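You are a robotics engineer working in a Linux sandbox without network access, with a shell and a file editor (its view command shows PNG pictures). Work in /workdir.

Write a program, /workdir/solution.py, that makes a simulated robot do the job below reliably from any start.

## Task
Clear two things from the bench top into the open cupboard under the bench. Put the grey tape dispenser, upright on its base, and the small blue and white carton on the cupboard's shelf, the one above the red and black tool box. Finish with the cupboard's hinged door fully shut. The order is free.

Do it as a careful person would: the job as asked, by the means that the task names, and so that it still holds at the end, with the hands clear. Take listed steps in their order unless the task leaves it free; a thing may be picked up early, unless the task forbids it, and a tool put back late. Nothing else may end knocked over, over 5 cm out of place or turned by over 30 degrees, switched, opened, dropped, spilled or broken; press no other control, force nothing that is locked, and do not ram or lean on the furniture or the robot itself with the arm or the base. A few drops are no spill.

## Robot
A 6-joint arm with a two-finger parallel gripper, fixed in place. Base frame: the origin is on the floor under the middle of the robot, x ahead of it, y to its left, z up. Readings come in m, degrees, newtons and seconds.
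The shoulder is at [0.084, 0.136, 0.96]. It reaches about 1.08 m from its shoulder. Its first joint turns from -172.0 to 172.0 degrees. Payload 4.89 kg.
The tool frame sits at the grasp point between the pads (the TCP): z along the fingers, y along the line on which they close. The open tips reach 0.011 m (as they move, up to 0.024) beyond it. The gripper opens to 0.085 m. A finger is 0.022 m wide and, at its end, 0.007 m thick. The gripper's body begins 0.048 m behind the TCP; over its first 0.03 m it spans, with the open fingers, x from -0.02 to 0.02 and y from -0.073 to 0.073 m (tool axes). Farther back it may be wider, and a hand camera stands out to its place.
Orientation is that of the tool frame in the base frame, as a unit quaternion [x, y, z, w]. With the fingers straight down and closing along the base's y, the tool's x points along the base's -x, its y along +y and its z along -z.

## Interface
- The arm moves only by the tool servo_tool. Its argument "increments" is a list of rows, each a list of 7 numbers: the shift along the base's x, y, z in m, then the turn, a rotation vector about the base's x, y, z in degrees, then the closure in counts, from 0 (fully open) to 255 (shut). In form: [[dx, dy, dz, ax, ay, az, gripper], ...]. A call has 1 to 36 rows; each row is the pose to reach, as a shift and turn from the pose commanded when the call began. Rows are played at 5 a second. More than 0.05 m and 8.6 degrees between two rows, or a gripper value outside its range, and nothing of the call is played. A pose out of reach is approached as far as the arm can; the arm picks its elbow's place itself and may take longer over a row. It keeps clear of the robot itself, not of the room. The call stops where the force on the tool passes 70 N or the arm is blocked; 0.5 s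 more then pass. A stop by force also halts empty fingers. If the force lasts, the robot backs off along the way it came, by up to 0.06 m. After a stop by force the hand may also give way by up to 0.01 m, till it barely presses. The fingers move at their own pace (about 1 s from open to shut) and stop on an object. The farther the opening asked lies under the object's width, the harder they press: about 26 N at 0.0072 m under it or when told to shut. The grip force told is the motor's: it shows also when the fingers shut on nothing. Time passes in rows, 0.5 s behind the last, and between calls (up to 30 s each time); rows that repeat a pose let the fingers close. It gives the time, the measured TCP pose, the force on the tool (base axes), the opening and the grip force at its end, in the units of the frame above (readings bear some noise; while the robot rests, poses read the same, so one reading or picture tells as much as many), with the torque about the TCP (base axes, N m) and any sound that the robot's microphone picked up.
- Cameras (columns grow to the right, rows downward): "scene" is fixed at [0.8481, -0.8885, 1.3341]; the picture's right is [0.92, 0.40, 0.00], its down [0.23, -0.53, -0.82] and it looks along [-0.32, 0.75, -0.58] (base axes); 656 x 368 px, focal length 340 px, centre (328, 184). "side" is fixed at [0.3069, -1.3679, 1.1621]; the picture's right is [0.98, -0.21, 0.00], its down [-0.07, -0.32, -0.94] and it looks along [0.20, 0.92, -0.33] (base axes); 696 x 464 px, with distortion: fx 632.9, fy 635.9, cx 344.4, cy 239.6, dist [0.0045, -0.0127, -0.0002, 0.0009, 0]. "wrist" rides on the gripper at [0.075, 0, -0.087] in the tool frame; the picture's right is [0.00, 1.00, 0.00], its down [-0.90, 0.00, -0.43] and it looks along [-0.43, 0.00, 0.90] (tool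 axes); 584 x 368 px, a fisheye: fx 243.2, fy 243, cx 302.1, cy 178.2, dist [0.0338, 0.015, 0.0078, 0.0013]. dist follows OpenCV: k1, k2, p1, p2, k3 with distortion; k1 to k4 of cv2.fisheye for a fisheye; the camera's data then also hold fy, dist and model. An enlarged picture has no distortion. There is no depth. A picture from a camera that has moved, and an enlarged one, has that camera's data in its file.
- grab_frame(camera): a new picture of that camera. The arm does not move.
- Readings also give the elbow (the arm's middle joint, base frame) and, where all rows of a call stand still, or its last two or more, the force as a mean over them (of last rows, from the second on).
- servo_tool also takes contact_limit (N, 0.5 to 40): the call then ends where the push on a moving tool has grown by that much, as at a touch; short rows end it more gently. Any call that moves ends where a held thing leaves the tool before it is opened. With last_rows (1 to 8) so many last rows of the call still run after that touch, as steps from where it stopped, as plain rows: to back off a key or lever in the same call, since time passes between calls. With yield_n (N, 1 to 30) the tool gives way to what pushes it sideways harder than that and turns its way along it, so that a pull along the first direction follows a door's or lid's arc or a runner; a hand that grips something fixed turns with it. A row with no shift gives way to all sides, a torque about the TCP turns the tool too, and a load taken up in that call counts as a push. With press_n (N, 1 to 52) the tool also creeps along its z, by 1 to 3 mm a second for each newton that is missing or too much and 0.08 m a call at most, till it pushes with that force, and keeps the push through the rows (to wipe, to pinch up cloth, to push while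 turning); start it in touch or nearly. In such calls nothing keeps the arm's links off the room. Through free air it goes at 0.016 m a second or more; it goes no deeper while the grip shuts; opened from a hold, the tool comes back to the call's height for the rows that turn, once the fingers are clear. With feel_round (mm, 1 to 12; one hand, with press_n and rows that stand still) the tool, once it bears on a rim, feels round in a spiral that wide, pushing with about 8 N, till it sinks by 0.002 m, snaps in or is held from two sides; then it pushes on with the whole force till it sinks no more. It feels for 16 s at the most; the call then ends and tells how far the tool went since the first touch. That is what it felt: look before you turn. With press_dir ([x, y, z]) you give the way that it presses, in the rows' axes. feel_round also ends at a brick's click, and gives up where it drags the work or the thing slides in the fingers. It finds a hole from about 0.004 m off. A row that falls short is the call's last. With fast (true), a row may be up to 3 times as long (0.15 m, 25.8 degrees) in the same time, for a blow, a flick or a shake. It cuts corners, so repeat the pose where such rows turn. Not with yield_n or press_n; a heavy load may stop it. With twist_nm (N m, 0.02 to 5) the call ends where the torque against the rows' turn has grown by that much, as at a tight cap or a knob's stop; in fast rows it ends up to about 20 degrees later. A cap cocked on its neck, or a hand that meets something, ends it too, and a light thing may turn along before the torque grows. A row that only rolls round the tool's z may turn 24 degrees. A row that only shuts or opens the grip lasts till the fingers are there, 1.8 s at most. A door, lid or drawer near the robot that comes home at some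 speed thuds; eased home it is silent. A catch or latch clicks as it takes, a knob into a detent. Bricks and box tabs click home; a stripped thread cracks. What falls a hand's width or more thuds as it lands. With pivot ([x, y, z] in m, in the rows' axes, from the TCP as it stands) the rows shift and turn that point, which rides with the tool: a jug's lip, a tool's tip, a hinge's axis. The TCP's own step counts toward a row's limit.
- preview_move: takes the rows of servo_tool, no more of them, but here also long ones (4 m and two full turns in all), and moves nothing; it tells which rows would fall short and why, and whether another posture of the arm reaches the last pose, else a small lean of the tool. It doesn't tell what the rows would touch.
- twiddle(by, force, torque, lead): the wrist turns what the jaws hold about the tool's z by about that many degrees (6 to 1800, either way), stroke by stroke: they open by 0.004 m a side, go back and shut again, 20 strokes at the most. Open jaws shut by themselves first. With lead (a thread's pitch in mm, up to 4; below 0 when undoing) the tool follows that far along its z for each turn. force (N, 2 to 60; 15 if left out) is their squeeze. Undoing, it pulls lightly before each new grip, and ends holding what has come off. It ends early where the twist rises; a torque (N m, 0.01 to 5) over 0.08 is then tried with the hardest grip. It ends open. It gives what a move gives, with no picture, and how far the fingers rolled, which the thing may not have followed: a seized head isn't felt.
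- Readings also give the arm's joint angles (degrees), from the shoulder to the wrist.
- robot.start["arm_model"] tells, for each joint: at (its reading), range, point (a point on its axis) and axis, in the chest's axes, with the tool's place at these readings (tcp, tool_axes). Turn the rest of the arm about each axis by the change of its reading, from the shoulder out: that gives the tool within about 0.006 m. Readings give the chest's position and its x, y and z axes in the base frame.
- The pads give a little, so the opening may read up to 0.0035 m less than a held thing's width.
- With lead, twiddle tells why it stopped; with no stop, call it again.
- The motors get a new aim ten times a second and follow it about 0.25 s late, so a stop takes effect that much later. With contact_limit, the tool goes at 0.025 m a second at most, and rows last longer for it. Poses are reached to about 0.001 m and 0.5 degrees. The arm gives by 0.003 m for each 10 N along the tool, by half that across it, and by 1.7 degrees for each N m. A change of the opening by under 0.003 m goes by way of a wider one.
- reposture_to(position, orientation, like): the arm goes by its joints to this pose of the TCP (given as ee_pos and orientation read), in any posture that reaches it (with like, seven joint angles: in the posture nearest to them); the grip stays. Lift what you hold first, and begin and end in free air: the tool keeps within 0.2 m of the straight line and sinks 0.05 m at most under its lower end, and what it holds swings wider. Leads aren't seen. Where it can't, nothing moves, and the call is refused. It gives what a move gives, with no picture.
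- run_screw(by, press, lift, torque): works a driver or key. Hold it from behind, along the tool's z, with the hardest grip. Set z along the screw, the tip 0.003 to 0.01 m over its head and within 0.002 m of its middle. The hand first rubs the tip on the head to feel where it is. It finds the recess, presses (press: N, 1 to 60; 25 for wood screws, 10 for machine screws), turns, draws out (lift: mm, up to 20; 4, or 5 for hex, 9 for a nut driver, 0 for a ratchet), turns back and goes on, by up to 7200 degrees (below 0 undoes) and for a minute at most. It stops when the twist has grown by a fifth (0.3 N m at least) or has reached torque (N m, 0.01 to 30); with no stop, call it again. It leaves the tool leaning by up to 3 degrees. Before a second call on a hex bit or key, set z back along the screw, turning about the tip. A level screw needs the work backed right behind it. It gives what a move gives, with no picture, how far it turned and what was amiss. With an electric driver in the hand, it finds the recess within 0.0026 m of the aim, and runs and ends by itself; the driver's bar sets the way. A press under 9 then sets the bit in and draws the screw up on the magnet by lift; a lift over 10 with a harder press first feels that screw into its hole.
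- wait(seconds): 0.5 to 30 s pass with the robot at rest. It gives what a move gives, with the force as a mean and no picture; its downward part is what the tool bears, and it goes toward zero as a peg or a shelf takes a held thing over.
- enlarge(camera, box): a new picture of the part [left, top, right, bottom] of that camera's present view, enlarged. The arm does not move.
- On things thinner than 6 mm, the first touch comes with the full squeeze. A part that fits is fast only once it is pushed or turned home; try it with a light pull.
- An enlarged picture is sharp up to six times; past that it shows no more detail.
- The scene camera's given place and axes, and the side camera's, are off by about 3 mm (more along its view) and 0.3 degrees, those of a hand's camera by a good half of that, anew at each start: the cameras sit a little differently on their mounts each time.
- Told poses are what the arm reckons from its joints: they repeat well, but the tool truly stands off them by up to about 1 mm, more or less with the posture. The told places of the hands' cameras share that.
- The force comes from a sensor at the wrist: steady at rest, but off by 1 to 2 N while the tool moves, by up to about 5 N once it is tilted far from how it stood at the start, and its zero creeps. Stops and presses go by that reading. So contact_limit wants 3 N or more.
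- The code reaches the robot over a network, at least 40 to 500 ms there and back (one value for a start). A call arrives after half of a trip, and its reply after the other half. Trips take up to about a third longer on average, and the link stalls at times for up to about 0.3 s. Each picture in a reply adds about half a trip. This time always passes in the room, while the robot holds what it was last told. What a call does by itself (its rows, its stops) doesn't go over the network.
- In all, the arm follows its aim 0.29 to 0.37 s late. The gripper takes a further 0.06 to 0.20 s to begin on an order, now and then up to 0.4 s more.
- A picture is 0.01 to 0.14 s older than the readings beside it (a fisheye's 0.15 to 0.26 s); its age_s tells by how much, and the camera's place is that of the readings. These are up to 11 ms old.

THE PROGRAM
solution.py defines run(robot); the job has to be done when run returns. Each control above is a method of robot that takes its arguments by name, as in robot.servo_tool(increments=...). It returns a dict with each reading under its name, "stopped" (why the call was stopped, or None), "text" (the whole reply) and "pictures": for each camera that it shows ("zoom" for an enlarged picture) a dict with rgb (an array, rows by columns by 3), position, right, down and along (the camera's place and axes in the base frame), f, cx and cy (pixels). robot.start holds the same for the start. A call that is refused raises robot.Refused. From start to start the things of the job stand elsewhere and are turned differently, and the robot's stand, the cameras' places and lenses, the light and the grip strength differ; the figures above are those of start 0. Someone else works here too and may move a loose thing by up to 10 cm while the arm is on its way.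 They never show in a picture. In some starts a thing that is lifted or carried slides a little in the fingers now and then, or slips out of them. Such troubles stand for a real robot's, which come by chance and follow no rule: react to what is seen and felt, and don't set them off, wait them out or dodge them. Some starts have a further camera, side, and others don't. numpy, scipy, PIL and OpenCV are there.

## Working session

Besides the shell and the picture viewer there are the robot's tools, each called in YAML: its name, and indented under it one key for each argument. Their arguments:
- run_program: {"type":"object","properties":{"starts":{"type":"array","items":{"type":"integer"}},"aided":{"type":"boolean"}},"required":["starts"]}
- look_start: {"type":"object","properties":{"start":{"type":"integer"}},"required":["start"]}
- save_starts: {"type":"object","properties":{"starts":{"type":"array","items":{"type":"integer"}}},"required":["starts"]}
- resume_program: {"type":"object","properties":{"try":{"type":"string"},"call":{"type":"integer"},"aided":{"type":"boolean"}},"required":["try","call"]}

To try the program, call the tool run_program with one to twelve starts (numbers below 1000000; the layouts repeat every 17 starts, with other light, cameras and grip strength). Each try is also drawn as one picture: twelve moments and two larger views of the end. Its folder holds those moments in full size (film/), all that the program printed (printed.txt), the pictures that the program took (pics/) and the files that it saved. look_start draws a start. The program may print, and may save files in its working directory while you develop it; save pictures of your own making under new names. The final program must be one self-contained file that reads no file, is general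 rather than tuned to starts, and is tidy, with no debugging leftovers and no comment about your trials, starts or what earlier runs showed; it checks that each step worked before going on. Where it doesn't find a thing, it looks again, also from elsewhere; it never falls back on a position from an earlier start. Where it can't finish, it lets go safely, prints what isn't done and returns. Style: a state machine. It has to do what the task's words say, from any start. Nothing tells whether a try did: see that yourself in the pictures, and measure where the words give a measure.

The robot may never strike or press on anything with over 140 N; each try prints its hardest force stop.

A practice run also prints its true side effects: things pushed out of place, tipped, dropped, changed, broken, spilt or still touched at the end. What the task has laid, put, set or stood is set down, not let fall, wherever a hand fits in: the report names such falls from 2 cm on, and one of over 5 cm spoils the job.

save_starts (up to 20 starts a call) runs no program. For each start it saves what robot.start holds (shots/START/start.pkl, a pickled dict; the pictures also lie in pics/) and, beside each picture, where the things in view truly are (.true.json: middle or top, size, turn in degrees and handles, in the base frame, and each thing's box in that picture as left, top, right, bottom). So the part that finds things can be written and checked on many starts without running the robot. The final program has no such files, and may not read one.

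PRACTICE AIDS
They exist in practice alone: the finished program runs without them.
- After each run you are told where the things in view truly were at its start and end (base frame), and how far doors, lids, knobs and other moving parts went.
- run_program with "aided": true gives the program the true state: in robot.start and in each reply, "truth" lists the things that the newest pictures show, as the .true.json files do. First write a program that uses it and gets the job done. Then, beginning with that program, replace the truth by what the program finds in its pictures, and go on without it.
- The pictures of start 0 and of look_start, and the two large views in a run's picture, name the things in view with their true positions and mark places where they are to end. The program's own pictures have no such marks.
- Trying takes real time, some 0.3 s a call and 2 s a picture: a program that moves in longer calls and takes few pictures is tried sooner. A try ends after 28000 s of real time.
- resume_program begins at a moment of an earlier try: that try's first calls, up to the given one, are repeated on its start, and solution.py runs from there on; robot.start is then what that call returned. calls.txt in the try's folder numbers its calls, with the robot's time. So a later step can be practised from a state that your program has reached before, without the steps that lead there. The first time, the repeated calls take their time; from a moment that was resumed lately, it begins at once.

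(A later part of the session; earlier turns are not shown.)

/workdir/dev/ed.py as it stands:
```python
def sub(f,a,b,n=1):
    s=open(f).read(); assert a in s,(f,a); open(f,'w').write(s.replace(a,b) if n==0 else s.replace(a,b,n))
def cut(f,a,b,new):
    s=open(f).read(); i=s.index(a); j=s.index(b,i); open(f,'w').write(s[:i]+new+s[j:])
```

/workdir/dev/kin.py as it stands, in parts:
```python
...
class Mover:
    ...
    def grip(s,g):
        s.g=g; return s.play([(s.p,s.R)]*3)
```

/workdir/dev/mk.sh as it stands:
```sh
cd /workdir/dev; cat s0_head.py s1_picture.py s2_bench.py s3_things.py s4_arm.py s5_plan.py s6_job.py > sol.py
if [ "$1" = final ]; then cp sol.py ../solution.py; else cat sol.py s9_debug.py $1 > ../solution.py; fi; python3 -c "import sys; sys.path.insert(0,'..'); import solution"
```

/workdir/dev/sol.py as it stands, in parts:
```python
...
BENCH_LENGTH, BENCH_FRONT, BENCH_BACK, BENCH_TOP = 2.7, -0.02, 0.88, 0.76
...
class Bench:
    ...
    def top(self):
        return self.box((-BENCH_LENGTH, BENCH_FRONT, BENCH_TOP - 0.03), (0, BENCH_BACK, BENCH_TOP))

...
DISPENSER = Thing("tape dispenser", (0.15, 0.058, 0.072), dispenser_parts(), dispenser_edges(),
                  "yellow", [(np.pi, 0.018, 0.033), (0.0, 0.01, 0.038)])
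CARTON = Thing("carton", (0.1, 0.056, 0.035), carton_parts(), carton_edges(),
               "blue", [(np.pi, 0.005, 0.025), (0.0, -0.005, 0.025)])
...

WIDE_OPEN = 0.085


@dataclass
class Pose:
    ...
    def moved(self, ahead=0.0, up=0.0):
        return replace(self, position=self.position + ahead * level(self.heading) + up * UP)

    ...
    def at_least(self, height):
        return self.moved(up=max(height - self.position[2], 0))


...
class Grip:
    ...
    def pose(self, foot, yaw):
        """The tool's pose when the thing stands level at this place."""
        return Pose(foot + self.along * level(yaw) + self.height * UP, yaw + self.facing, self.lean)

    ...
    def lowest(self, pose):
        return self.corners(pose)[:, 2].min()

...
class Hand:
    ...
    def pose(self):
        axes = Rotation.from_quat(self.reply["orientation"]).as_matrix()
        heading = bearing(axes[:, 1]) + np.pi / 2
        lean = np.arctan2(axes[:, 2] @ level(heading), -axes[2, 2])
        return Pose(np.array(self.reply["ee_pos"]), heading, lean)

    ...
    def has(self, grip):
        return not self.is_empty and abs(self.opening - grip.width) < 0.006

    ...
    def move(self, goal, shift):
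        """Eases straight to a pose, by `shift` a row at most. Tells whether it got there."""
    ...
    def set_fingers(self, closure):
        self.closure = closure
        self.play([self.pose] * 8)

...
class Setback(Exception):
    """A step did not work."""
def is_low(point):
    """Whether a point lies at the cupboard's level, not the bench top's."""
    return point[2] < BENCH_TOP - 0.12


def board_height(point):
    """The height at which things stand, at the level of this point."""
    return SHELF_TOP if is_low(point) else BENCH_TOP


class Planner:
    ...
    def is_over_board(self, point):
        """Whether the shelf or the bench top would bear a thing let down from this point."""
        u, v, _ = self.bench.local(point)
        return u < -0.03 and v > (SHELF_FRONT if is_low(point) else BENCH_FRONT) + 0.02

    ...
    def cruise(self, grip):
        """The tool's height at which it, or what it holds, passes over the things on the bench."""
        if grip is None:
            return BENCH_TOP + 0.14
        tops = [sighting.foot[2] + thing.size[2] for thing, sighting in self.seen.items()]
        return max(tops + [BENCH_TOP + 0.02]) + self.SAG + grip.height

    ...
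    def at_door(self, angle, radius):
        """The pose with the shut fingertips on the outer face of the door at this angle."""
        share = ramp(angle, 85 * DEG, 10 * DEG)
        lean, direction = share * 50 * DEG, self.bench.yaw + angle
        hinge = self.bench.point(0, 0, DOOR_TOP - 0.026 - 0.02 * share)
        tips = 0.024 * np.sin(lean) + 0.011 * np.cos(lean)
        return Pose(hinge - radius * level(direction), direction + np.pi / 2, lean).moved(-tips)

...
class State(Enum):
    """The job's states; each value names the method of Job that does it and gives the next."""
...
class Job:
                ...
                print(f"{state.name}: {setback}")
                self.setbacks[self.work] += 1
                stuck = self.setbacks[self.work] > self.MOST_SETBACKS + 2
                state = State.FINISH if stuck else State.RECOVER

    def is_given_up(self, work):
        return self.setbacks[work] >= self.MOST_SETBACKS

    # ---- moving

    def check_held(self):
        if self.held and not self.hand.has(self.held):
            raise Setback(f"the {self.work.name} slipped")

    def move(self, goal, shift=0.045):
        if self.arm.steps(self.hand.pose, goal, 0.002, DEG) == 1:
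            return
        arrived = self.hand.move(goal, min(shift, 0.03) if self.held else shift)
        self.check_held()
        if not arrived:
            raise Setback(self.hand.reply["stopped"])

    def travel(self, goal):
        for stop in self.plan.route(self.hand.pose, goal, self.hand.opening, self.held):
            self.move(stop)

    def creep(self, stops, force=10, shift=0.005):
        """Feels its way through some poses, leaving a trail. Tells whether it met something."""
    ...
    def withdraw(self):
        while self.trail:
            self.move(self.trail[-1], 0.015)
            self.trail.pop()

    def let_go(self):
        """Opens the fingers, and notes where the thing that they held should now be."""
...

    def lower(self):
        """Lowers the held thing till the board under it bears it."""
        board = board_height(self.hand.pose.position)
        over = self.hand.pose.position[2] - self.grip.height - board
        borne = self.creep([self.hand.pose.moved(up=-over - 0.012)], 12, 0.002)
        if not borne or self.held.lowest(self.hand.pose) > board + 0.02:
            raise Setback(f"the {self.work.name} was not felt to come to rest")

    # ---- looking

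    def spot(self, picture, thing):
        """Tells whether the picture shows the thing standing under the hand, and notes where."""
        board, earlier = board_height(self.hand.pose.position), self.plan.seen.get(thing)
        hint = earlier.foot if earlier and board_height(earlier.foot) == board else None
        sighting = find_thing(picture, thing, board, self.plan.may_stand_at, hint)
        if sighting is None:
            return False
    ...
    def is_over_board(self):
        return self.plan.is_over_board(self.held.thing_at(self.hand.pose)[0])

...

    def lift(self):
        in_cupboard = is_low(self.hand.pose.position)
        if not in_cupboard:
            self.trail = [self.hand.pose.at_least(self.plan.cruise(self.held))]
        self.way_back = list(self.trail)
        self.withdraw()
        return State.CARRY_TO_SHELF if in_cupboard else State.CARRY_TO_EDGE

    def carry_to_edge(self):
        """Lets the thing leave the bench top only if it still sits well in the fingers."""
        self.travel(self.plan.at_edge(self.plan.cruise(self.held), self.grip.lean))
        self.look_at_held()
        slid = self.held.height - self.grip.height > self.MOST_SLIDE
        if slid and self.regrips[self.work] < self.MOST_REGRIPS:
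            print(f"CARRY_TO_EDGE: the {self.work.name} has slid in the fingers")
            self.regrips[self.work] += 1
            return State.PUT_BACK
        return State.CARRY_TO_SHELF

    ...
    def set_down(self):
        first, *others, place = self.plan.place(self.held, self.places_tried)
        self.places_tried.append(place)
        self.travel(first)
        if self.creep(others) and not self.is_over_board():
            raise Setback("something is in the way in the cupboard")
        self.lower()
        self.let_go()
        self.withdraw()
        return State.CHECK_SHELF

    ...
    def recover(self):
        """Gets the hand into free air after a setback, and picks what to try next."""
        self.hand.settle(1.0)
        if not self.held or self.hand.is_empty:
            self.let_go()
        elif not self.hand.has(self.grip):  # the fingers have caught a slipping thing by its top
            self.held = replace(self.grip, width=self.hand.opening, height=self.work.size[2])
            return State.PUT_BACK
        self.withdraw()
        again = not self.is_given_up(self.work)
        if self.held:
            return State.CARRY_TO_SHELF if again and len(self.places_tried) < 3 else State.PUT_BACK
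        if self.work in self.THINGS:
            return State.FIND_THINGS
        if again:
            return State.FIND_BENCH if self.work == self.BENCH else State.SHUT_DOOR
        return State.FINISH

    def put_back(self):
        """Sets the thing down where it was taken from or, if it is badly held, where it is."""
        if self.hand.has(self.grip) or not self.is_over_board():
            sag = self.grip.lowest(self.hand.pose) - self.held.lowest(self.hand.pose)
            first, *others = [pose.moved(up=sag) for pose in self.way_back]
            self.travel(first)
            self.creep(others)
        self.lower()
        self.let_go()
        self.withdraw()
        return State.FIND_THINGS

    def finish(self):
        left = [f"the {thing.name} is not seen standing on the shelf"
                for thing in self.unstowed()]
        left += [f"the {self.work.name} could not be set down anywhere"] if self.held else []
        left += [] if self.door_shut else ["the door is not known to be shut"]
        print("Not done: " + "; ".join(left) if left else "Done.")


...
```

resume_program:
  try: "019_start44444"
  call: 21
  aided: true

```text
start 44444: the program ran to its end; ended at 51 s after 5 calls; force stops 0; side effects: tape dispenser is still touched; picture: runs/021_start44444/film.png
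truly, at the start (base frame, m): tape dispenser middle [0.622, 0.384, 0.796], turned -114.0 degrees; bench cupboard shelf top [0.93, 0.117, 0.408], turned -45.0 degrees; spare parts carton middle [0.438, 0.577, 0.777], turned -44.0 degrees; bench cupboard door middle [0.767, -0.373, 0.408], turned to 90.0 degrees (shut 0.0, open 110.0); charging plug middle [0.745, 0.278, 0.763], turned -45.0 degrees; charging cable middle [0.781, 0.197, 0.763]; phone with a flat battery middle [0.785, 0.417, 0.764], turned 135.0 degrees; spare battery middle [0.746, 0.477, 0.763], turned -45.0 degrees; spare battery middle [0.7, 0.523, 0.763], turned -45.0 degrees; spare battery middle [0.654, 0.569, 0.763], turned -45.0 degrees
truly, at the end (base frame, m): tape dispenser middle [0.623, 0.383, 0.796], turned -114.0 degrees; bench cupboard shelf top [0.93, 0.117, 0.408], turned -45.0 degrees; spare parts carton middle [0.438, 0.577, 0.777], turned -44.0 degrees; bench cupboard door middle [0.767, -0.373, 0.408], turned to 90.0 degrees (shut 0.0, open 110.0); charging plug middle [0.745, 0.278, 0.763], turned -45.0 degrees; spare battery middle [0.746, 0.477, 0.763], turned -45.0 degrees; phone with a flat battery middle [0.785, 0.417, 0.764], turned 135.0 degrees; spare battery middle [0.7, 0.523, 0.763], turned -45.0 degrees; spare battery middle [0.654, 0.569, 0.763], turned -45.0 degrees; charging cable middle [0.781, 0.197, 0.763]; screen warming plate middle [0.99, 0.396, 0.797], turned -45.0 degrees; warming plate key middle [0.99, 0.297, 0.788], slid to -0.0 (shut 0.0, open 0.002); bench charger middle [0.955, 0.163, 0.777], turned -45.0 degrees; bamboo spudger middle [0.811, 0.733, 0.761], turned -151.0 degrees; bundle of black leads middle [0.812, 0.767, 0.766], turned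 -65.0 degrees
truly, parts that move: bench cupboard door turns from 0 (shut) to 110 (open) degrees: 90 at the start, 90 to 90 on the way, 90 at the end; warming plate key slides from 0 (shut) to 2 (open) mm: -0 at the start, -0 to -0 on the way, -0 at the end
start 47.3 [0.6155 0.3669 0.7939] F [-2.4, 0.2, 4.1] T [-0.57, 0.65, 0.12] w 0.0581 g 23.8 None   <tape rel [19  0  2] tilt 0 yaw -0 z 0.76> <spar [0.438, 0.577, 0.777] yaw -44.0 tilt 0>
clock: 47.3
ee_pos: [0.6155, 0.3669, 0.7939]
orientation: [0.78, 0.509, 0.305, -0.2]
contact_force: [-2.4, 0.2, 4.1]
mean force: [-2.41, 0.63, 3.23]
wrist_torque: [-0.57, 0.65, 0.12]
grip_width: 0.0581
gripper_force: 23.8
joint angles: [9.4, 39.9, 0.0, 116.6, 183.4, 55.3, 131.6]
elbow: [0.328, 0.0511, 1.2859]
joints allow a turn about the tool's z of: [40.0, -300.0]
chest position: [-0.0003, 0.0001, 0.96]
chest axes: [[1.0, 0.0, 0.0001], [0.0, 1.0, 0.0], [-0.0001, 0.0, 1.0]]
wait 48.9 [0.6156 0.3668 0.794 ] F [-2.7, 1.2, 3.8] T [0.16, -0.15, 0.09] w 0.0581 g 23.7 None   <tape rel [19  0  2] tilt 0 yaw -0 z 0.76>
 <tape rel [19  0  2] tilt 0 yaw -0 z 0.76>
down 50.5 [0.6156 0.3667 0.7939] F [0.7, 1.8, 0.1] T [-0.16, 0.14, 0.13] w 0.0581 g 23.5 stopped in row 4: the force on the tool changed by as much as was asked; the commanded pose now lies on the row's line, as far along as the tool got   <tape rel [18  0  2] tilt 0 yaw -0 z 0.76>
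```

resume_program:
  try: "019_start44444"
  call: 22
  aided: true

```text
start 44444: the program ran to its end; ended at 66 s after 13 calls; force stops 0; side effects: tape dispenser is still touched; picture: runs/022_start44444/film.png
truly, at the start (base frame, m): tape dispenser middle [0.622, 0.384, 0.796], turned -114.0 degrees; bench cupboard shelf top [0.93, 0.117, 0.408], turned -45.0 degrees; spare parts carton middle [0.438, 0.577, 0.777], turned -44.0 degrees; bench cupboard door middle [0.767, -0.373, 0.408], turned to 90.0 degrees (shut 0.0, open 110.0); charging plug middle [0.745, 0.278, 0.763], turned -45.0 degrees; charging cable middle [0.781, 0.197, 0.763]; phone with a flat battery middle [0.785, 0.417, 0.764], turned 135.0 degrees; spare battery middle [0.746, 0.477, 0.763], turned -45.0 degrees; spare battery middle [0.7, 0.523, 0.763], turned -45.0 degrees; spare battery middle [0.654, 0.569, 0.763], turned -45.0 degrees
truly, at the end (base frame, m): tape dispenser middle [0.623, 0.384, 0.796], turned -114.0 degrees; bench cupboard shelf top [0.93, 0.117, 0.408], turned -45.0 degrees; spare parts carton middle [0.438, 0.577, 0.777], turned -44.0 degrees; bench cupboard door middle [0.767, -0.373, 0.408], turned to 90.0 degrees (shut 0.0, open 110.0); charging plug middle [0.745, 0.278, 0.763], turned -45.0 degrees; spare battery middle [0.746, 0.477, 0.763], turned -45.0 degrees; phone with a flat battery middle [0.785, 0.417, 0.764], turned 135.0 degrees; spare battery middle [0.7, 0.523, 0.763], turned -45.0 degrees; spare battery middle [0.654, 0.569, 0.763], turned -45.0 degrees; charging cable middle [0.781, 0.197, 0.763]; screen warming plate middle [0.99, 0.396, 0.797], turned -45.0 degrees; warming plate key middle [0.99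, 0.297, 0.788], slid to -0.0 (shut 0.0, open 0.002); bench charger middle [0.955, 0.163, 0.777], turned -45.0 degrees; bamboo spudger middle [0.811, 0.733, 0.761], turned -151.0 degrees; bundle of black leads middle [0.812, 0.767, 0.766], turned -65.0 degrees
truly, parts that move: bench cupboard door turns from 0 (shut) to 110 (open) degrees: 90 at the start, 90 to 90 on the way, 90 at the end; warming plate key slides from 0 (shut) to 2 (open) mm: -0 at the start, -0 to -0 on the way, -0 at the end
start 49.8 [0.6163 0.3668 0.8568] F [-0.2, 0.2, -6.8] T [-0.15, 0.1, 0.0] w 0.0581 g 23.8 None   <tape rel [18 -1  2] tilt 0 yaw -0 z 0.822> <spar [0.438, 0.577, 0.777] yaw -44.0 tilt 0>
clock: 49.8
ee_pos: [0.6163, 0.3668, 0.8568]
orientation: [0.781, 0.509, 0.304, -0.198]
contact_force: [-0.2, 0.2, -6.8]
wrist_torque: [-0.15, 0.1, 0.0]
grip_width: 0.0581
gripper_force: 23.8
joint angles: [9.4, 31.5, 0.0, 116.5, 174.7, 55.6, 131.7]
elbow: [0.2778, 0.0429, 1.323]
joints allow a turn about the tool's z of: [40.0, -300.0]
chest position: [-0.0001, 0.0002, 0.96]
chest axes: [[1.0, 0.0, -0.0001], [0.0, 1.0, -0.0001], [0.0001, 0.0001, 1.0]]
wait 51.4 [0.6164 0.3667 0.8567] F [0.1, 0.5, -6.3] T [-0.21, 0.15, 0.02] w 0.0581 g 23.3 None   <tape rel [18  0  2] tilt 0 yaw -0 z 0.822>
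 <tape rel [18  0  2] tilt 0 yaw -0 z 0.822>
down 53.2 [0.6165 0.3668 0.8489] F [0.1, 0.4, -6.1] T [-0.22, 0.16, 0.03] w 0.0581 g 23.6 None   <tape rel [18  0  2] tilt 0 yaw -0 z 0.815>
down 54.7 [0.6162 0.3673 0.8405] F [0.5, 0.0, -5.4] T [-0.24, 0.23, 0.09] w 0.0581 g 23.7 None   <tape rel [18  0  2] tilt 0 yaw -0 z 0.806>
down 56.3 [0.6165 0.3675 0.8333] F [0.5, 0.6, -5.8] T [-0.28, 0.23, 0.08] w 0.0581 g 23.2 None   <tape rel [18  0  2] tilt 0 yaw -0 z 0.799>
down 57.8 [0.6161 0.3672 0.8246] F [0.2, 0.6, -5.9] T [-0.25, 0.17, 0.03] w 0.0581 g 23.4 None   <tape rel [19  0  1] tilt 0 yaw 0 z 0.79>
down 59.4 [0.6165 0.3676 0.817 ] F [0.4, 0.8, -6.3] T [-0.26, 0.2, 0.05] w 0.0581 g 23.8 None   <tape rel [18  0  2] tilt 0 yaw -0 z 0.782>
down 61.0 [0.616  0.3673 0.8087] F [0.8, 0.4, -5.7] T [-0.27, 0.25, 0.1] w 0.0581 g 23.4 None   <tape rel [19 -1  2] tilt 0 yaw -0 z 0.774>
down 62.5 [0.6165 0.3671 0.8013] F [0.4, 0.5, -6.4] T [-0.22, 0.18, 0.06] w 0.0581 g 23.7 None   <tape rel [18  0  2] tilt 0 yaw -0 z 0.767>
down 64.0 [0.6161 0.3671 0.7942] F [-0.9, 1.4, -1.1] T [0.2, -0.12, 0.14] w 0.0581 g 23.0 None   <tape rel [19  0  2] tilt 0 yaw -0 z 0.76>
down 65.4 [0.6161 0.367  0.7943] F [-0.9, -1.3, -2.2] T [-0.04, 0.09, 0.08] w 0.0581 g 23.2 stopped in row 4: the force on the tool changed by as much as was asked; the commanded pose now lies on the row's line, as far along as the tool got   <tape rel [18  1  2] tilt 0 yaw -0 z 0.76>
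```

```bash
cd /workdir; ls runs/021_start44444/pics runs/022_start44444/pics; python3 -c "
from PIL import Image
import glob
fs=sorted(glob.glob('runs/019_start44444/film/*.png'))
print([Image.open(f).size for f in fs])
ims=[]
for f in fs[5:]:
    im=Image.open(f); w,h=im.size
    ims.append(im.crop((int(w*.38),int(h*.2),int(w*.58),int(h*.5))).resize((390,330),Image.LANCZOS))
im=Image.open(sorted(glob.glob('runs/021_start44444/film/*.png'))[-1]); w,h=im.size
ims.append(im.crop((int(w*.38),int(h*.2),int(w*.58),int(h*.5))).resize((390,330),Image.LANCZOS))
M=Image.new('RGB',(390*4,660+400))
for i,im in enumerate(ims): M.paste(im,(390*(i%4),330*(i//4)))
M.paste(Image.open('runs/019_start44444/film.png').crop((640,600,1280,1000)),(0,660))
f=Image.open('runs/021_start44444/film.png'); print(f.size)
M.paste(f.crop((640,f.size[1]-400,1280,f.size[1])),(780,660))
M.save('pics/m44444.png')
"
```

```text
runs/021_start44444/pics:
030_wrist.json
030_wrist.png
031_zoom.json
031_zoom.png
033_wrist.json
033_wrist.png

runs/022_start44444/pics:
032_wrist.json
032_wrist.png
033_zoom.json
033_zoom.png
045_wrist.json
045_wrist.png
[(640, 400), (640, 400), (640, 400), (640, 400), (640, 400), (640, 400), (640, 400), (640, 400), (640, 400), (640, 400), (640, 400), (640, 400)]
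(1280, 1000)
```

View /workdir/pics/m44444.png

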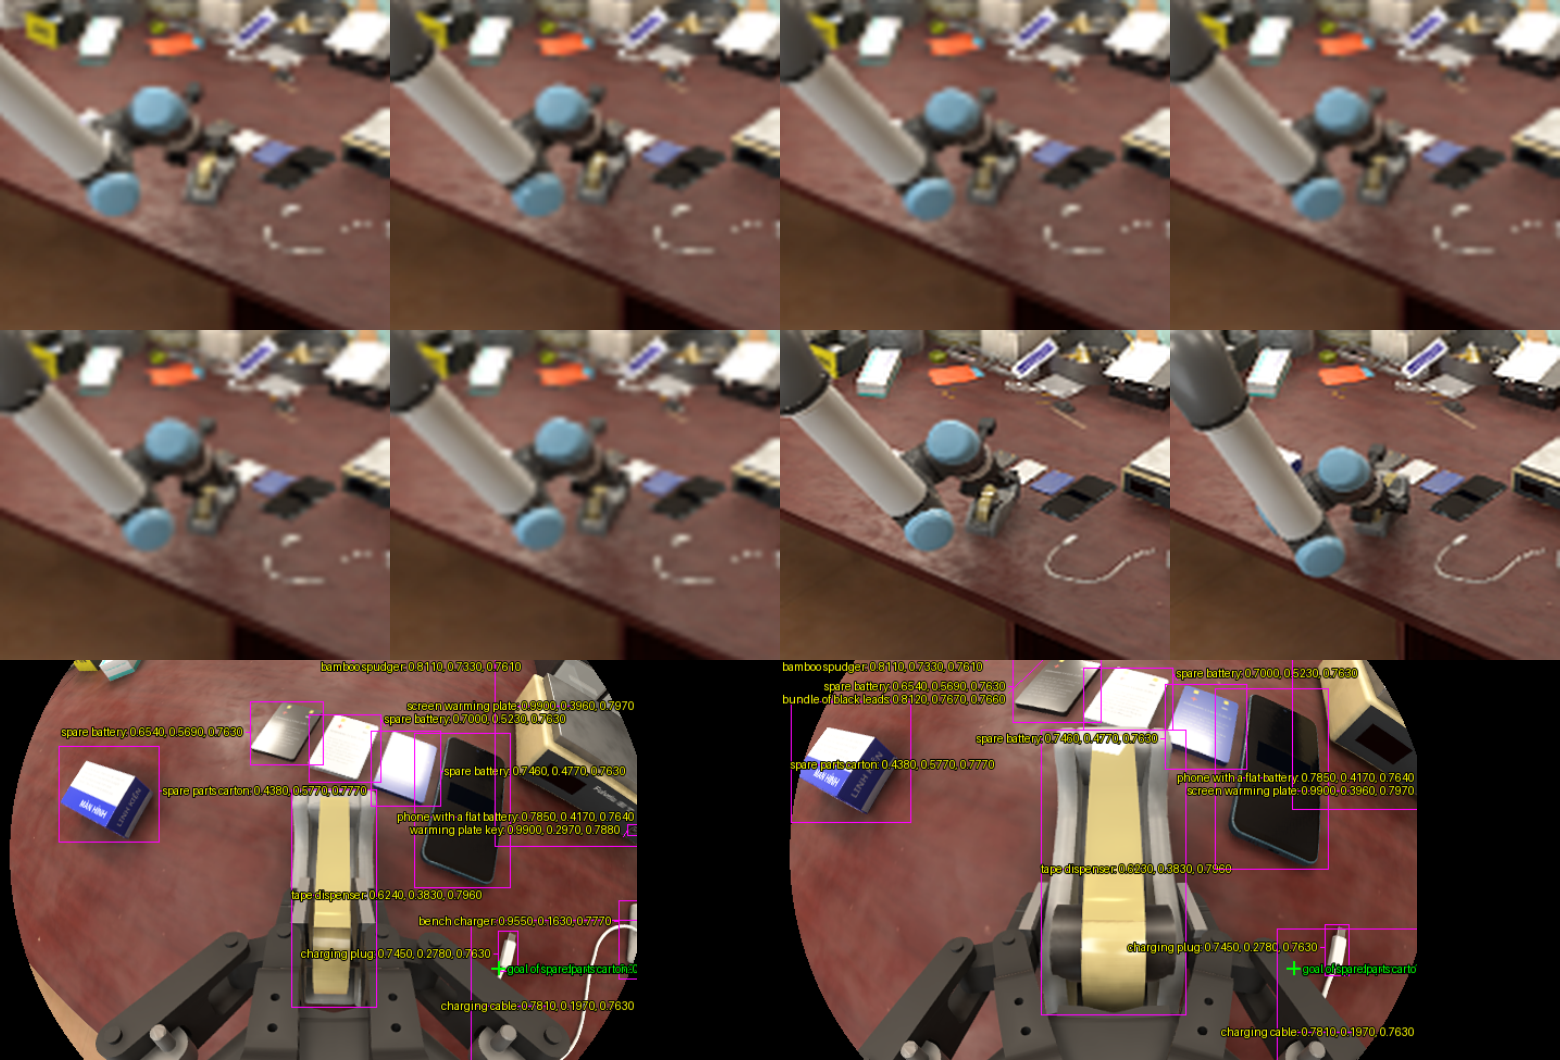

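```bash
cd /workdir/dev; python3 - <<'EOF'
from ed import *
sub('s4_arm.py','WIDE_OPEN = 0.085\n','WIDE_OPEN = 0.085\nTIP_REACH = 0.024        # of the shut fingers, past the grasp point\n')
sub('s5_plan.py','tips = 0.024 * np.sin(lean)','tips = TIP_REACH * np.sin(lean)')
f='s6_job.py'
cut(f,'    def lower(self):','    # ---- looking','''    def lower(self):
        """Lowers the held thing till it is borne. Tells whether the board was felt to do so."""
        board = board_height(self.hand.pose.position)
        over = self.hand.pose.position[2] - self.grip.height - board
        borne = self.creep([self.hand.pose.moved(up=-over - 0.012)], 12, 0.002)
        return borne and self.held.lowest(self.hand.pose) < board + 0.02

''')
sub(f,'''            raise Setback("something is in the way in the cupboard")
        self.lower()
''','''            raise Setback("something is in the way in the cupboard")
        if not self.lower():
            raise Setback(f"the {self.work.name} was not felt to come to rest on the shelf")
''')
cut(f,'        elif not self.hand.has(self.grip):  # the fingers','        if self.work in self.THINGS:','''        elif not self.hand.has(self.grip):  # the tips have caught a slipping thing by its top
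            hang = self.work.size[2] + TIP_REACH
            self.held = replace(self.grip, width=self.hand.opening, height=hang)
            return State.PUT_BACK
        self.withdraw()
        again = not self.is_given_up(self.work)
        if self.held:
            return self.carry_on() if again and len(self.places_tried) < 3 else State.PUT_BACK
''')
cut(f,'    def put_back(self):','    def finish(self):','''    def put_back(self):
        """Sets the thing down where it was taken from or, if it cannot be carried, where it is."""
        can_carry = self.hand.has(self.grip) and self.setbacks[self.work] <= self.MOST_SETBACKS
        if can_carry or not self.is_over_board():
            sag = self.grip.lowest(self.hand.pose) - self.held.lowest(self.hand.pose)
            first, *others = [pose.moved(up=sag) for pose in self.way_back]
            self.travel(first)
            self.creep(others)
        if not self.lower() and (can_carry or not self.is_over_board()):
            raise Setback(f"the {self.work.name} was not felt to come to rest")
        self.let_go()
        self.withdraw()
        return State.FIND_THINGS

''')
cut(f,'    def lift(self):','    def carry_to_edge(self):','''    def lift(self):
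        if not is_low(self.hand.pose.position):
            self.trail = [self.hand.pose.at_least(self.plan.cruise(self.held))]
        self.way_back = list(self.trail)
        self.withdraw()
        return self.carry_on()

''')
sub(f,'''    # ---- moving
''','''    def carry_on(self):
        """The state that takes a held thing on from where the hand is."""
        return State.CARRY_TO_SHELF if is_low(self.hand.pose.position) else State.CARRY_TO_EDGE

    # ---- moving
''')
EOF
cat > p8.py <<'EOF'
# practice: stage the tips-on-the-roll state (first two lifts of the dispenser); stage a shelf that never takes the carton
_lift=Job.lift; _cnt=Counter()
def _lift2(self):
    if self.work is DISPENSER and _cnt[0]<2:
        _cnt[0]+=1
        h=self.hand; top=h.pose.at_least(BENCH_TOP+(0.094 if _cnt[0]==1 else 0.08))
        h.set_fingers(60); h.move(top,.02); h.set_fingers(255)
        self.trail=[top.at_least(self.plan.cruise(self.held))]; self.way_back=list(self.trail); self.check_held()
    return _lift(self)
Job.lift=_lift2
_lower=Job.lower
def _lower2(self):
    r=_lower(self)
    return r and not (self.work is CARTON and _S['mode'])
Job.lower=_lower2
_run2=run
def run(robot):
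    t=[t for t in robot.start['truth'] if t['name']=='tape dispenser'][0]
    _S['mode']=int(t['yaw']>0); print('mode',_S['mode'])
    _run2(robot)
EOF
bash mk.sh p8.py; awk 'length>100' sol.py
```

```text
(no output)
```

run_program:
  starts: [44444,20,32,56]
  aided: true

```text
start 44444: the program ran to its end; ended at 361 s after 156 calls; force stops 0; side effects: none; picture: runs/023_start44444/film.png
truly, at the start (base frame, m): tape dispenser middle [0.622, 0.384, 0.796], turned -114.0 degrees; bench cupboard shelf top [0.93, 0.117, 0.408], turned -45.0 degrees; spare parts carton middle [0.438, 0.577, 0.777], turned -44.0 degrees; bench cupboard door middle [0.767, -0.373, 0.408], turned to 90.0 degrees (shut 0.0, open 110.0); charging plug middle [0.745, 0.278, 0.763], turned -45.0 degrees; charging cable middle [0.781, 0.197, 0.763]; phone with a flat battery middle [0.785, 0.417, 0.764], turned 135.0 degrees; spare battery middle [0.746, 0.477, 0.763], turned -45.0 degrees; spare battery middle [0.7, 0.523, 0.763], turned -45.0 degrees; spare battery middle [0.654, 0.569, 0.763], turned -45.0 degrees
truly, at the end (base frame, m): tape dispenser middle [0.939, 0.024, 0.444], turned -135.0 degrees; spare parts carton middle [0.831, 0.129, 0.425], turned -135.0 degrees; bench cupboard door middle [0.78, -0.032, 0.408], turned to -0.0 degrees (shut 0.0, open 110.0); charging cable middle [0.781, 0.197, 0.763]
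truly, parts that move: bench cupboard door turns from 0 (shut) to 110 (open) degrees: 90 at the start, -0 to 90 on the way, -0 at the end; warming plate key slides from 0 (shut) to 2 (open) mm: -0 at the start, -0 to -0 on the way, -0 at the end; tool box lid turns from 0 (shut) to 105 (open) degrees: -0 at the start, -0 to -0 on the way, -0 at the end; left tool box catch turns from 0 (shut) to 100 (open) degrees: 0 at the start, 0 to 0 on the way, 0 at the end; pedal bin lid turns from 0 (shut) to 94 (open) degrees: -0 at the start, -0 to -0 on the way, -0 at the end
mode 0
LIFT: the tape dispenser slipped
LIFT: the tape dispenser slipped
CARRY_TO_EDGE: the tape dispenser slipped
Done.

start 20: the program ran to its end; ended at 514 s after 171 calls; force stops 0; side effects: none; picture: runs/023_start20/film.png
truly, at the start (base frame, m): tape dispenser middle [0.623, 0.347, 0.796], turned 128.0 degrees; bench cupboard shelf top [0.894, 0.082, 0.408], turned -45.0 degrees; spare parts carton middle [0.302, 0.434, 0.777], turned 71.0 degrees; bench cupboard door middle [0.732, -0.408, 0.408], turned to 90.0 degrees (shut 0.0, open 110.0); charging cable middle [0.746, 0.162, 0.763]; charging plug middle [0.709, 0.243, 0.763], turned -45.0 degrees
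truly, at the end (base frame, m): tape dispenser middle [0.904, -0.01, 0.444], turned -135.0 degrees; bench cupboard shelf top [0.894, 0.082, 0.408], turned -45.0 degrees; spare parts carton middle [0.303, 0.434, 0.777], turned 71.0 degrees; bench cupboard door middle [0.745, -0.067, 0.408], turned to -0.0 degrees (shut 0.0, open 110.0); charging cable middle [0.746, 0.162, 0.763]
truly, parts that move: bench cupboard door turns from 0 (shut) to 110 (open) degrees: 90 at the start, -0 to 90 on the way, -0 at the end; warming plate key slides from 0 (shut) to 2 (open) mm: -0 at the start, -0 to -0 on the way, -0 at the end; right tool box catch turns from 0 (shut) to 100 (open) degrees: 0 at the start, 0 to 0 on the way, 0 at the end; tool box lid turns from 0 (shut) to 105 (open) degrees: -0 at the start, -0 to -0 on the way, -0 at the end; left tool box catch turns from 0 (shut) to 100 (open) degrees: 0 at the start, 0 to 0 on the way, 0 at the end; pedal bin lid turns from 0 (shut) to 94 (open) degrees: -0 at the start, -0 to -0 on the way, -0 at the end
mode 1
LIFT: the tape dispenser slipped
LIFT: the tape dispenser slipped
SET_DOWN: the carton was not felt to come to rest on the shelf
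SET_DOWN: the carton was not felt to come to rest on the shelf
CARRY_TO_SHELF: no room for a place on the shelf
CARRY_TO_SHELF: no room for a place on the shelf
CARRY_TO_SHELF: no room for a place on the shelf
CARRY_TO_SHELF: no room for a place on the shelf
PUT_BACK: the carton was not felt to come to rest
Not done: the carton is not seen standing on the shelf

start 32: the program ran to its end; ended at 398 s after 153 calls; force stops 0; side effects: none; picture: runs/023_start32/film.png
truly, at the start (base frame, m): tape dispenser middle [0.197, 0.649, 0.796], turned 102.0 degrees; bench cupboard shelf top [0.575, 0.74, 0.408], turned 0.0 degrees; spare parts carton middle [0.019, 0.719, 0.777], turned 33.0 degrees; bench cupboard door middle [0.806, 0.279, 0.408], turned to 90.0 degrees (shut 0.0, open 110.0); charging plug middle [0.33, 0.723, 0.763], turned 0.0 degrees; charging cable middle [0.413, 0.691, 0.763]; phone with a flat battery middle [0.26, 0.85, 0.764], turned 180.0 degrees
truly, at the end (base frame, m): tape dispenser middle [0.649, 0.678, 0.444], turned 90.0 degrees; spare parts carton middle [0.019, 0.718, 0.777], turned 33.0 degrees; bench cupboard door middle [0.574, 0.529, 0.408], turned to -0.0 degrees (shut 0.0, open 110.0); charging cable middle [0.413, 0.691, 0.763]
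truly, parts that move: bench cupboard door turns from 0 (shut) to 110 (open) degrees: 90 at the start, -0 to 90 on the way, -0 at the end; warming plate key slides from 0 (shut) to 2 (open) mm: -0 at the start, -0 to -0 on the way, -0 at the end; right tool box catch turns from 0 (shut) to 100 (open) degrees: 0 at the start, 0 to 0 on the way, 0 at the end; tool box lid turns from 0 (shut) to 105 (open) degrees: -0 at the start, -0 to -0 on the way, -0 at the end; left tool box catch turns from 0 (shut) to 100 (open) degrees: 0 at the start, 0 to 0 on the way, 0 at the end; pedal bin lid turns from 0 (shut) to 94 (open) degrees: -0 at the start, -0 to -0 on the way, -0 at the end
mode 1
LIFT: the tape dispenser slipped
LIFT: the tape dispenser slipped
SET_DOWN: the carton was not felt to come to rest on the shelf
SET_DOWN: the carton was not felt to come to rest on the shelf
CARRY_TO_SHELF: no room for a place on the shelf
CARRY_TO_SHELF: no room for a place on the shelf
CARRY_TO_SHELF: no room for a place on the shelf
CARRY_TO_SHELF: no room for a place on the shelf
PUT_BACK: the carton was not felt to come to rest
Not done: the carton is not seen standing on the shelf

start 56: the program ran to its end; ended at 323 s after 133 calls; force stops 0; side effects: none; picture: runs/023_start56/film.png
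truly, at the start (base frame, m): tape dispenser middle [0.612, 0.363, 0.796], turned -133.0 degrees; bench cupboard shelf top [0.894, 0.152, 0.408], turned -45.0 degrees; spare parts carton middle [0.287, 0.573, 0.777], turned -64.0 degrees; bench cupboard door middle [0.732, -0.337, 0.408], turned to 90.0 degrees (shut 0.0, open 110.0); charging cable middle [0.746, 0.232, 0.763]
truly, at the end (base frame, m): tape dispenser middle [0.9, 0.059, 0.444], turned -135.0 degrees; bench cupboard shelf top [0.894, 0.152, 0.408], turned -45.0 degrees; spare parts carton middle [0.793, 0.164, 0.425], turned -135.0 degrees; bench cupboard door middle [0.745, 0.004, 0.408], turned to -0.0 degrees (shut 0.0, open 110.0); charging cable middle [0.746, 0.232, 0.763]
truly, parts that move: bench cupboard door turns from 0 (shut) to 110 (open) degrees: 90 at the start, -0 to 90 on the way, -0 at the end; warming plate key slides from 0 (shut) to 2 (open) mm: -0 at the start, -0 to -0 on the way, -0 at the end; tool box lid turns from 0 (shut) to 105 (open) degrees: -0 at the start, -0 to -0 on the way, -0 at the end; left tool box catch turns from 0 (shut) to 100 (open) degrees: 0 at the start, 0 to 0 on the way, 0 at the end; pedal bin lid turns from 0 (shut) to 94 (open) degrees: -0 at the start, -0 to -0 on the way, -0 at the end
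mode 0
LIFT: the tape dispenser slipped
LIFT: the tape dispenser slipped
Done.
```

```bash
cd /workdir; for s in 44444 20 32 56; do echo == $s; awk '/^LIFT/{c++} c>=1 && c<=3' runs/023_start$s/log.txt | grep -v "find_thing\|pic#" | awk '/^(LIFT|RECOVER|PUT_BACK|CARRY_TO_EDGE)/{p=1} /^(FIND_THINGS|CARRY_TO_SHELF)/{p=0; print} p' | cut -c1-190; done
```

```text
== 44444
LIFT
  67 t130.8 r9  [0.555 0.443 0.857] F[0.1, 0.5, -6.5] w0.0581 g23.2    <tape rel [19  0  2] tilt 0 yaw -0 z 0.823>
CARRY_TO_EDGE
  68 t134.3 r26  [0.661 0.251 0.858] F[1.2, -0.3, -0.2] w0.0 g19.6 stopped in row 15: the held thing left the tool; the command   <tape [0.619, 0.359, 0.796] yaw -119.0 tilt 0>
!! Setback('the tape dispenser slipped')
RECOVER
  70 t138.2 r8  [0.66  0.253 0.858] F[0.9, 0.6, 0.1] w0.0847 g0.0   
FIND_THINGS
LIFT
  84 t165.7 r9  [0.611 0.34  0.858] F[0.5, 0.5, -6.5] w0.0581 g23.3    <tape rel [20  0  3] tilt 1 yaw -0 z 0.824>
CARRY_TO_EDGE
  85 t170.5 r20  [0.776 0.048 0.858] F[1.2, 0.2, -6.1] w0.0581 g23.2    <tape rel [21  0  2] tilt 0 yaw -0 z 0.825>
   = as_seen facing 180 along 0.0180 h 0.0369 lean 43.8
CARRY_TO_SHELF
FIND_THINGS
LIFT
  118 t246.0 r8  [0.444 0.574 0.834] F[-1.7, 1.2, -1.1] w0.0553 g23.3    <spar rel [ 6  0 -8] tilt 0 yaw -0 z 0.809>
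CARRY_TO_EDGE
  119 t253.4 r33  [0.776 0.047 0.835] F[0.9, 0.7, 0.0] w0.0553 g23.1    <spar rel [  6   0 -10] tilt 2 yaw 0 z 0.806>
   = as_seen facing 180 along 0.0050 h 0.0323 lean 39.2
CARRY_TO_SHELF
FIND_THINGS
== 20
LIFT
  71 t202.2 r9  [0.611 0.365 0.858] F[2.1, 0.2, -5.4] w0.0581 g23.9    <tape rel [23 -1  3] tilt 0 yaw -0 z 0.825>
CARRY_TO_EDGE
  72 t209.7 r33  [0.676 0.188 0.858] F[0.0, 0.3, -5.7] w0.0581 g23.7    <tape rel [22 -1  3] tilt 0 yaw -0 z 0.825>
  73 t217.2 r33  [0.74  0.011 0.858] F[1.2, 1.2, -7.1] w0.0581 g23.4    <tape rel [23  0  3] tilt 0 yaw 0 z 0.824>
   = as_seen facing 180 along 0.0180 h 0.0353 lean 42.9
CARRY_TO_SHELF
FIND_THINGS
LIFT
  111 t311.6 r8  [0.305 0.44  0.835] F[1.4, 0.2, 0.3] w0.0552 g24.1    <spar rel [ 7  0 -7] tilt 0 yaw -0 z 0.81>
CARRY_TO_EDGE
  112 t318.1 r28  [0.522 0.226 0.835] F[0.0, 0.4, -1.8] w0.0552 g23.4    <spar rel [ 7  0 -7] tilt 0 yaw 0 z 0.81>
  113 t324.5 r28  [0.74  0.011 0.835] F[0.8, 1.0, -1.6] w0.0552 g23.1    <spar rel [ 7  0 -7] tilt 1 yaw 0 z 0.81>
   = as_seen facing 180 along 0.0050 h 0.0280 lean 40.4
CARRY_TO_SHELF
RECOVER
  126 t358.2 r5  [0.79  0.089 0.455] F[1.6, 1.0, -2.0] w0.0552 g22.8    <spar rel [ 8  0 -7] tilt 0 yaw -0 z 0.43>
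  127 t360.7 r8  [0.754 0.054 0.461] F[1.5, 1.0, -1.8] w0.0552 g23.3    <spar rel [ 7  0 -7] tilt 1 yaw 0 z 0.436>
  128 t364.0 r12  [ 0.691 -0.01   0.514] F[1.7, 0.5, -1.3] w0.0552 g23.3    <spar rel [ 7  0 -7] tilt 1 yaw 0 z 0.488>
CARRY_TO_SHELF
RECOVER
  136 t384.3 r5  [0.732 0.088 0.456] F[1.3, 0.8, -1.8] w0.0552 g22.8    <spar rel [ 7  0 -8] tilt 1 yaw -0 z 0.431>
  137 t386.8 r8  [0.698 0.054 0.462] F[1.1, 1.0, -1.4] w0.0552 g23.6    <spar rel [ 7  0 -8] tilt 1 yaw 0 z 0.436>
  138 t390.0 r12  [ 0.635 -0.01   0.511] F[0.8, 0.6, -1.8] w0.0552 g23.5    <spar rel [ 7  0 -8] tilt 1 yaw 0 z 0.485>
CARRY_TO_SHELF
RECOVER
CARRY_TO_SHELF
RECOVER
CARRY_TO_SHELF
RECOVER
CARRY_TO_SHELF
RECOVER
PUT_BACK
  143 t403.1 r12  [ 0.662 -0.195  0.538] F[0.9, 0.9, -1.4] w0.0552 g23.5    <spar rel [ 7  0 -7] tilt 1 yaw -0 z 0.513>
  144 t407.6 r17  [ 0.663 -0.194  0.837] F[1.3, 0.5, -2.0] w0.0552 g23.5    <spar rel [ 7  0 -7] tilt 1 yaw -0 z 0.812>
  145 t411.4 r14  [0.74  0.011 0.838] F[1.1, 0.4, -1.5] w0.0552 g23.2    <spar rel [ 7  0 -8] tilt 1 yaw 0 z 0.812>
  146 t417.9 r28  [0.523 0.226 0.838] F[0.0, 0.0, -1.2] w0.0552 g23.2    <spar rel [ 8  0 -8] tilt 0 yaw 0 z 0.813>
  147 t424.4 r28  [0.305 0.44  0.838] F[1.7, 0.5, -0.1] w0.0552 g23.0    <spar rel [ 7  0 -7] tilt 0 yaw -0 z 0.813>
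  148 t431.3 r33 12 [0.306 0.441 0.785] F[1.7, -0.1, 1.8] w0.0552 g23.0 stopped in row 31: the force on the tool changed by as much    <spar rel [ 7  0 -7] tilt 0 yaw -0 z 0.76>
!! Setback('the carton was not felt to come to rest')
RECOVER
  150 t435.5 r8  [0.305 0.44  0.838] F[1.3, 0.4, -0.3] w0.0552 g23.1    <spar rel [ 7  0 -8] tilt 0 yaw -0 z 0.813>
PUT_BACK
  151 t442.4 r33 12 [0.305 0.44  0.785] F[1.6, 0.3, 1.5] w0.0552 g23.6 stopped in row 31: the force on the tool changed by as much    <spar rel [ 7  0 -7] tilt 0 yaw -0 z 0.76>
  152 t445.4 r8  [0.305 0.44  0.785] F[1.6, -0.1, 0.8] w0.0851 g0.1    <spar rel [ 7  0 -8] tilt 0 yaw -0 z 0.76>
  153 t447.9 r8  [0.305 0.439 0.838] F[1.4, 0.0, 0.9] w0.0851 g0.0    <spar rel [  6   0 -61] tilt 0 yaw -0 z 0.76>
FIND_THINGS
== 32
LIFT
  61 t126.4 r9  [0.198 0.658 0.863] F[0.6, -0.8, -7.3] w0.058 g27.8    <tape rel [-8  1 -3] tilt 0 yaw -0 z 0.824>
CARRY_TO_EDGE
  62 t131.1 r18  [0.518 0.581 0.862] F[0.4, -0.8, -6.8] w0.058 g27.7    <tape rel [-8  0 -3] tilt 0 yaw 0 z 0.823>
   = as_seen facing 0 along 0.0100 h 0.0402 lean 41.5
CARRY_TO_SHELF
FIND_THINGS
LIFT
  95 t212.9 r8  [0.024 0.723 0.835] F[0.4, 0.3, -1.1] w0.0552 g26.5    <spar rel [ 6  0 -7] tilt 0 yaw -1 z 0.81>
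CARRY_TO_EDGE
  96 t220.2 r32  [0.519 0.58  0.835] F[0.3, -1.1, -1.4] w0.0552 g26.7    <spar rel [ 7  0 -8] tilt 0 yaw 0 z 0.81>
   = as_seen facing 180 along 0.0050 h 0.0285 lean 40.3
CARRY_TO_SHELF
RECOVER
  110 t254.5 r5  [0.498 0.67  0.455] F[0.9, -0.8, -1.5] w0.0552 g26.5    <spar rel [ 6  0 -7] tilt 1 yaw 0 z 0.43>
  111 t256.9 r8  [0.499 0.621 0.461] F[0.8, -0.8, -1.4] w0.0552 g26.5    <spar rel [ 6  0 -7] tilt 0 yaw -1 z 0.436>
  112 t260.1 r12  [0.498 0.531 0.512] F[0.6, -1.2, -1.8] w0.0552 g26.6    <spar rel [ 6  0 -8] tilt 0 yaw 0 z 0.487>
CARRY_TO_SHELF
RECOVER
  120 t279.6 r5  [0.459 0.63  0.456] F[0.8, -1.1, -2.0] w0.0552 g26.4    <spar rel [ 7  0 -7] tilt 0 yaw -0 z 0.432>
  121 t282.0 r8  [0.458 0.58  0.46 ] F[0.6, -0.5, -1.7] w0.0552 g26.6    <spar rel [ 7  0 -7] tilt 0 yaw -0 z 0.435>
  122 t285.2 r12  [0.459 0.491 0.512] F[0.8, -0.8, -1.6] w0.0549 g26.8    <spar rel [ 7  0 -7] tilt 0 yaw -0 z 0.487>
CARRY_TO_SHELF
RECOVER
CARRY_TO_SHELF
RECOVER
CARRY_TO_SHELF
RECOVER
CARRY_TO_SHELF
RECOVER
PUT_BACK
  127 t297.8 r12  [0.609 0.38  0.538] F[0.7, -1.1, -1.8] w0.0549 g26.4    <spar rel [ 7  0 -7] tilt 0 yaw 0 z 0.513>
  128 t302.1 r17  [0.609 0.381 0.837] F[0.7, -1.2, -1.5] w0.0549 g26.3    <spar rel [ 7  0 -7] tilt 0 yaw -0 z 0.813>
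  129 t305.7 r14  [0.519 0.581 0.836] F[0.8, -1.5, -1.8] w0.0549 g27.0    <spar rel [  7   1 -13] tilt 3 yaw 0 z 0.804>
  130 t312.9 r32  [0.024 0.723 0.839] F[0.1, -0.2, -0.9] w0.0549 g26.7    <spar rel [  7   0 -13] tilt 3 yaw -0 z 0.806>
  131 t319.4 r33 12 [0.024 0.723 0.79 ] F[0.4, -0.2, 0.9] w0.0549 g26.9 stopped in row 29: the force on the tool changed by as much    <spar rel [  7   0 -13] tilt 0 yaw -0 z 0.76>
!! Setback('the carton was not felt to come to rest')
RECOVER
  133 t323.5 r8  [0.024 0.722 0.838] F[-0.2, 0.2, -0.9] w0.0549 g27.0    <spar rel [  7   0 -12] tilt 0 yaw -0 z 0.808>
PUT_BACK
  134 t330.0 r33 12 [0.024 0.722 0.79 ] F[0.4, -0.4, 0.9] w0.0549 g26.7 stopped in row 29: the force on the tool changed by as much    <spar rel [  6   0 -13] tilt 0 yaw -0 z 0.76>
  135 t333.0 r8  [0.024 0.722 0.79 ] F[0.2, -0.2, 0.1] w0.0851 g0.0    <spar rel [  6   0 -13] tilt 0 yaw -0 z 0.76>
  136 t335.4 r8  [0.025 0.722 0.838] F[0.3, -0.3, -0.4] w0.0851 g0.1    <spar rel [  7   0 -61] tilt 0 yaw -1 z 0.76>
FIND_THINGS
== 56
LIFT
  61 t126.5 r9  [0.597 0.348 0.858] F[-1.0, -1.8, -6.1] w0.058 g25.3    <tape rel [22  0  3] tilt 0 yaw 0 z 0.825>
CARRY_TO_EDGE
  62 t130.8 r18  [0.738 0.082 0.858] F[-0.5, -1.5, -5.9] w0.058 g25.5    <tape rel [20  0  3] tilt 0 yaw 0 z 0.824>
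   = as_seen facing 180 along 0.0180 h 0.0374 lean 43.4
CARRY_TO_SHELF
FIND_THINGS
LIFT
  95 t207.4 r8  [0.289 0.567 0.834] F[-0.6, -0.2, 0.1] w0.0553 g25.4    <spar rel [ 7  0 -8] tilt 0 yaw -1 z 0.808>
CARRY_TO_EDGE
  96 t215.4 r36  [0.738 0.082 0.835] F[-0.9, -1.3, -0.7] w0.0553 g25.6    <spar rel [ 6  0 -8] tilt 0 yaw -0 z 0.809>
   = as_seen facing 180 along 0.0050 h 0.0313 lean 40.1
CARRY_TO_SHELF
FIND_THINGS
```

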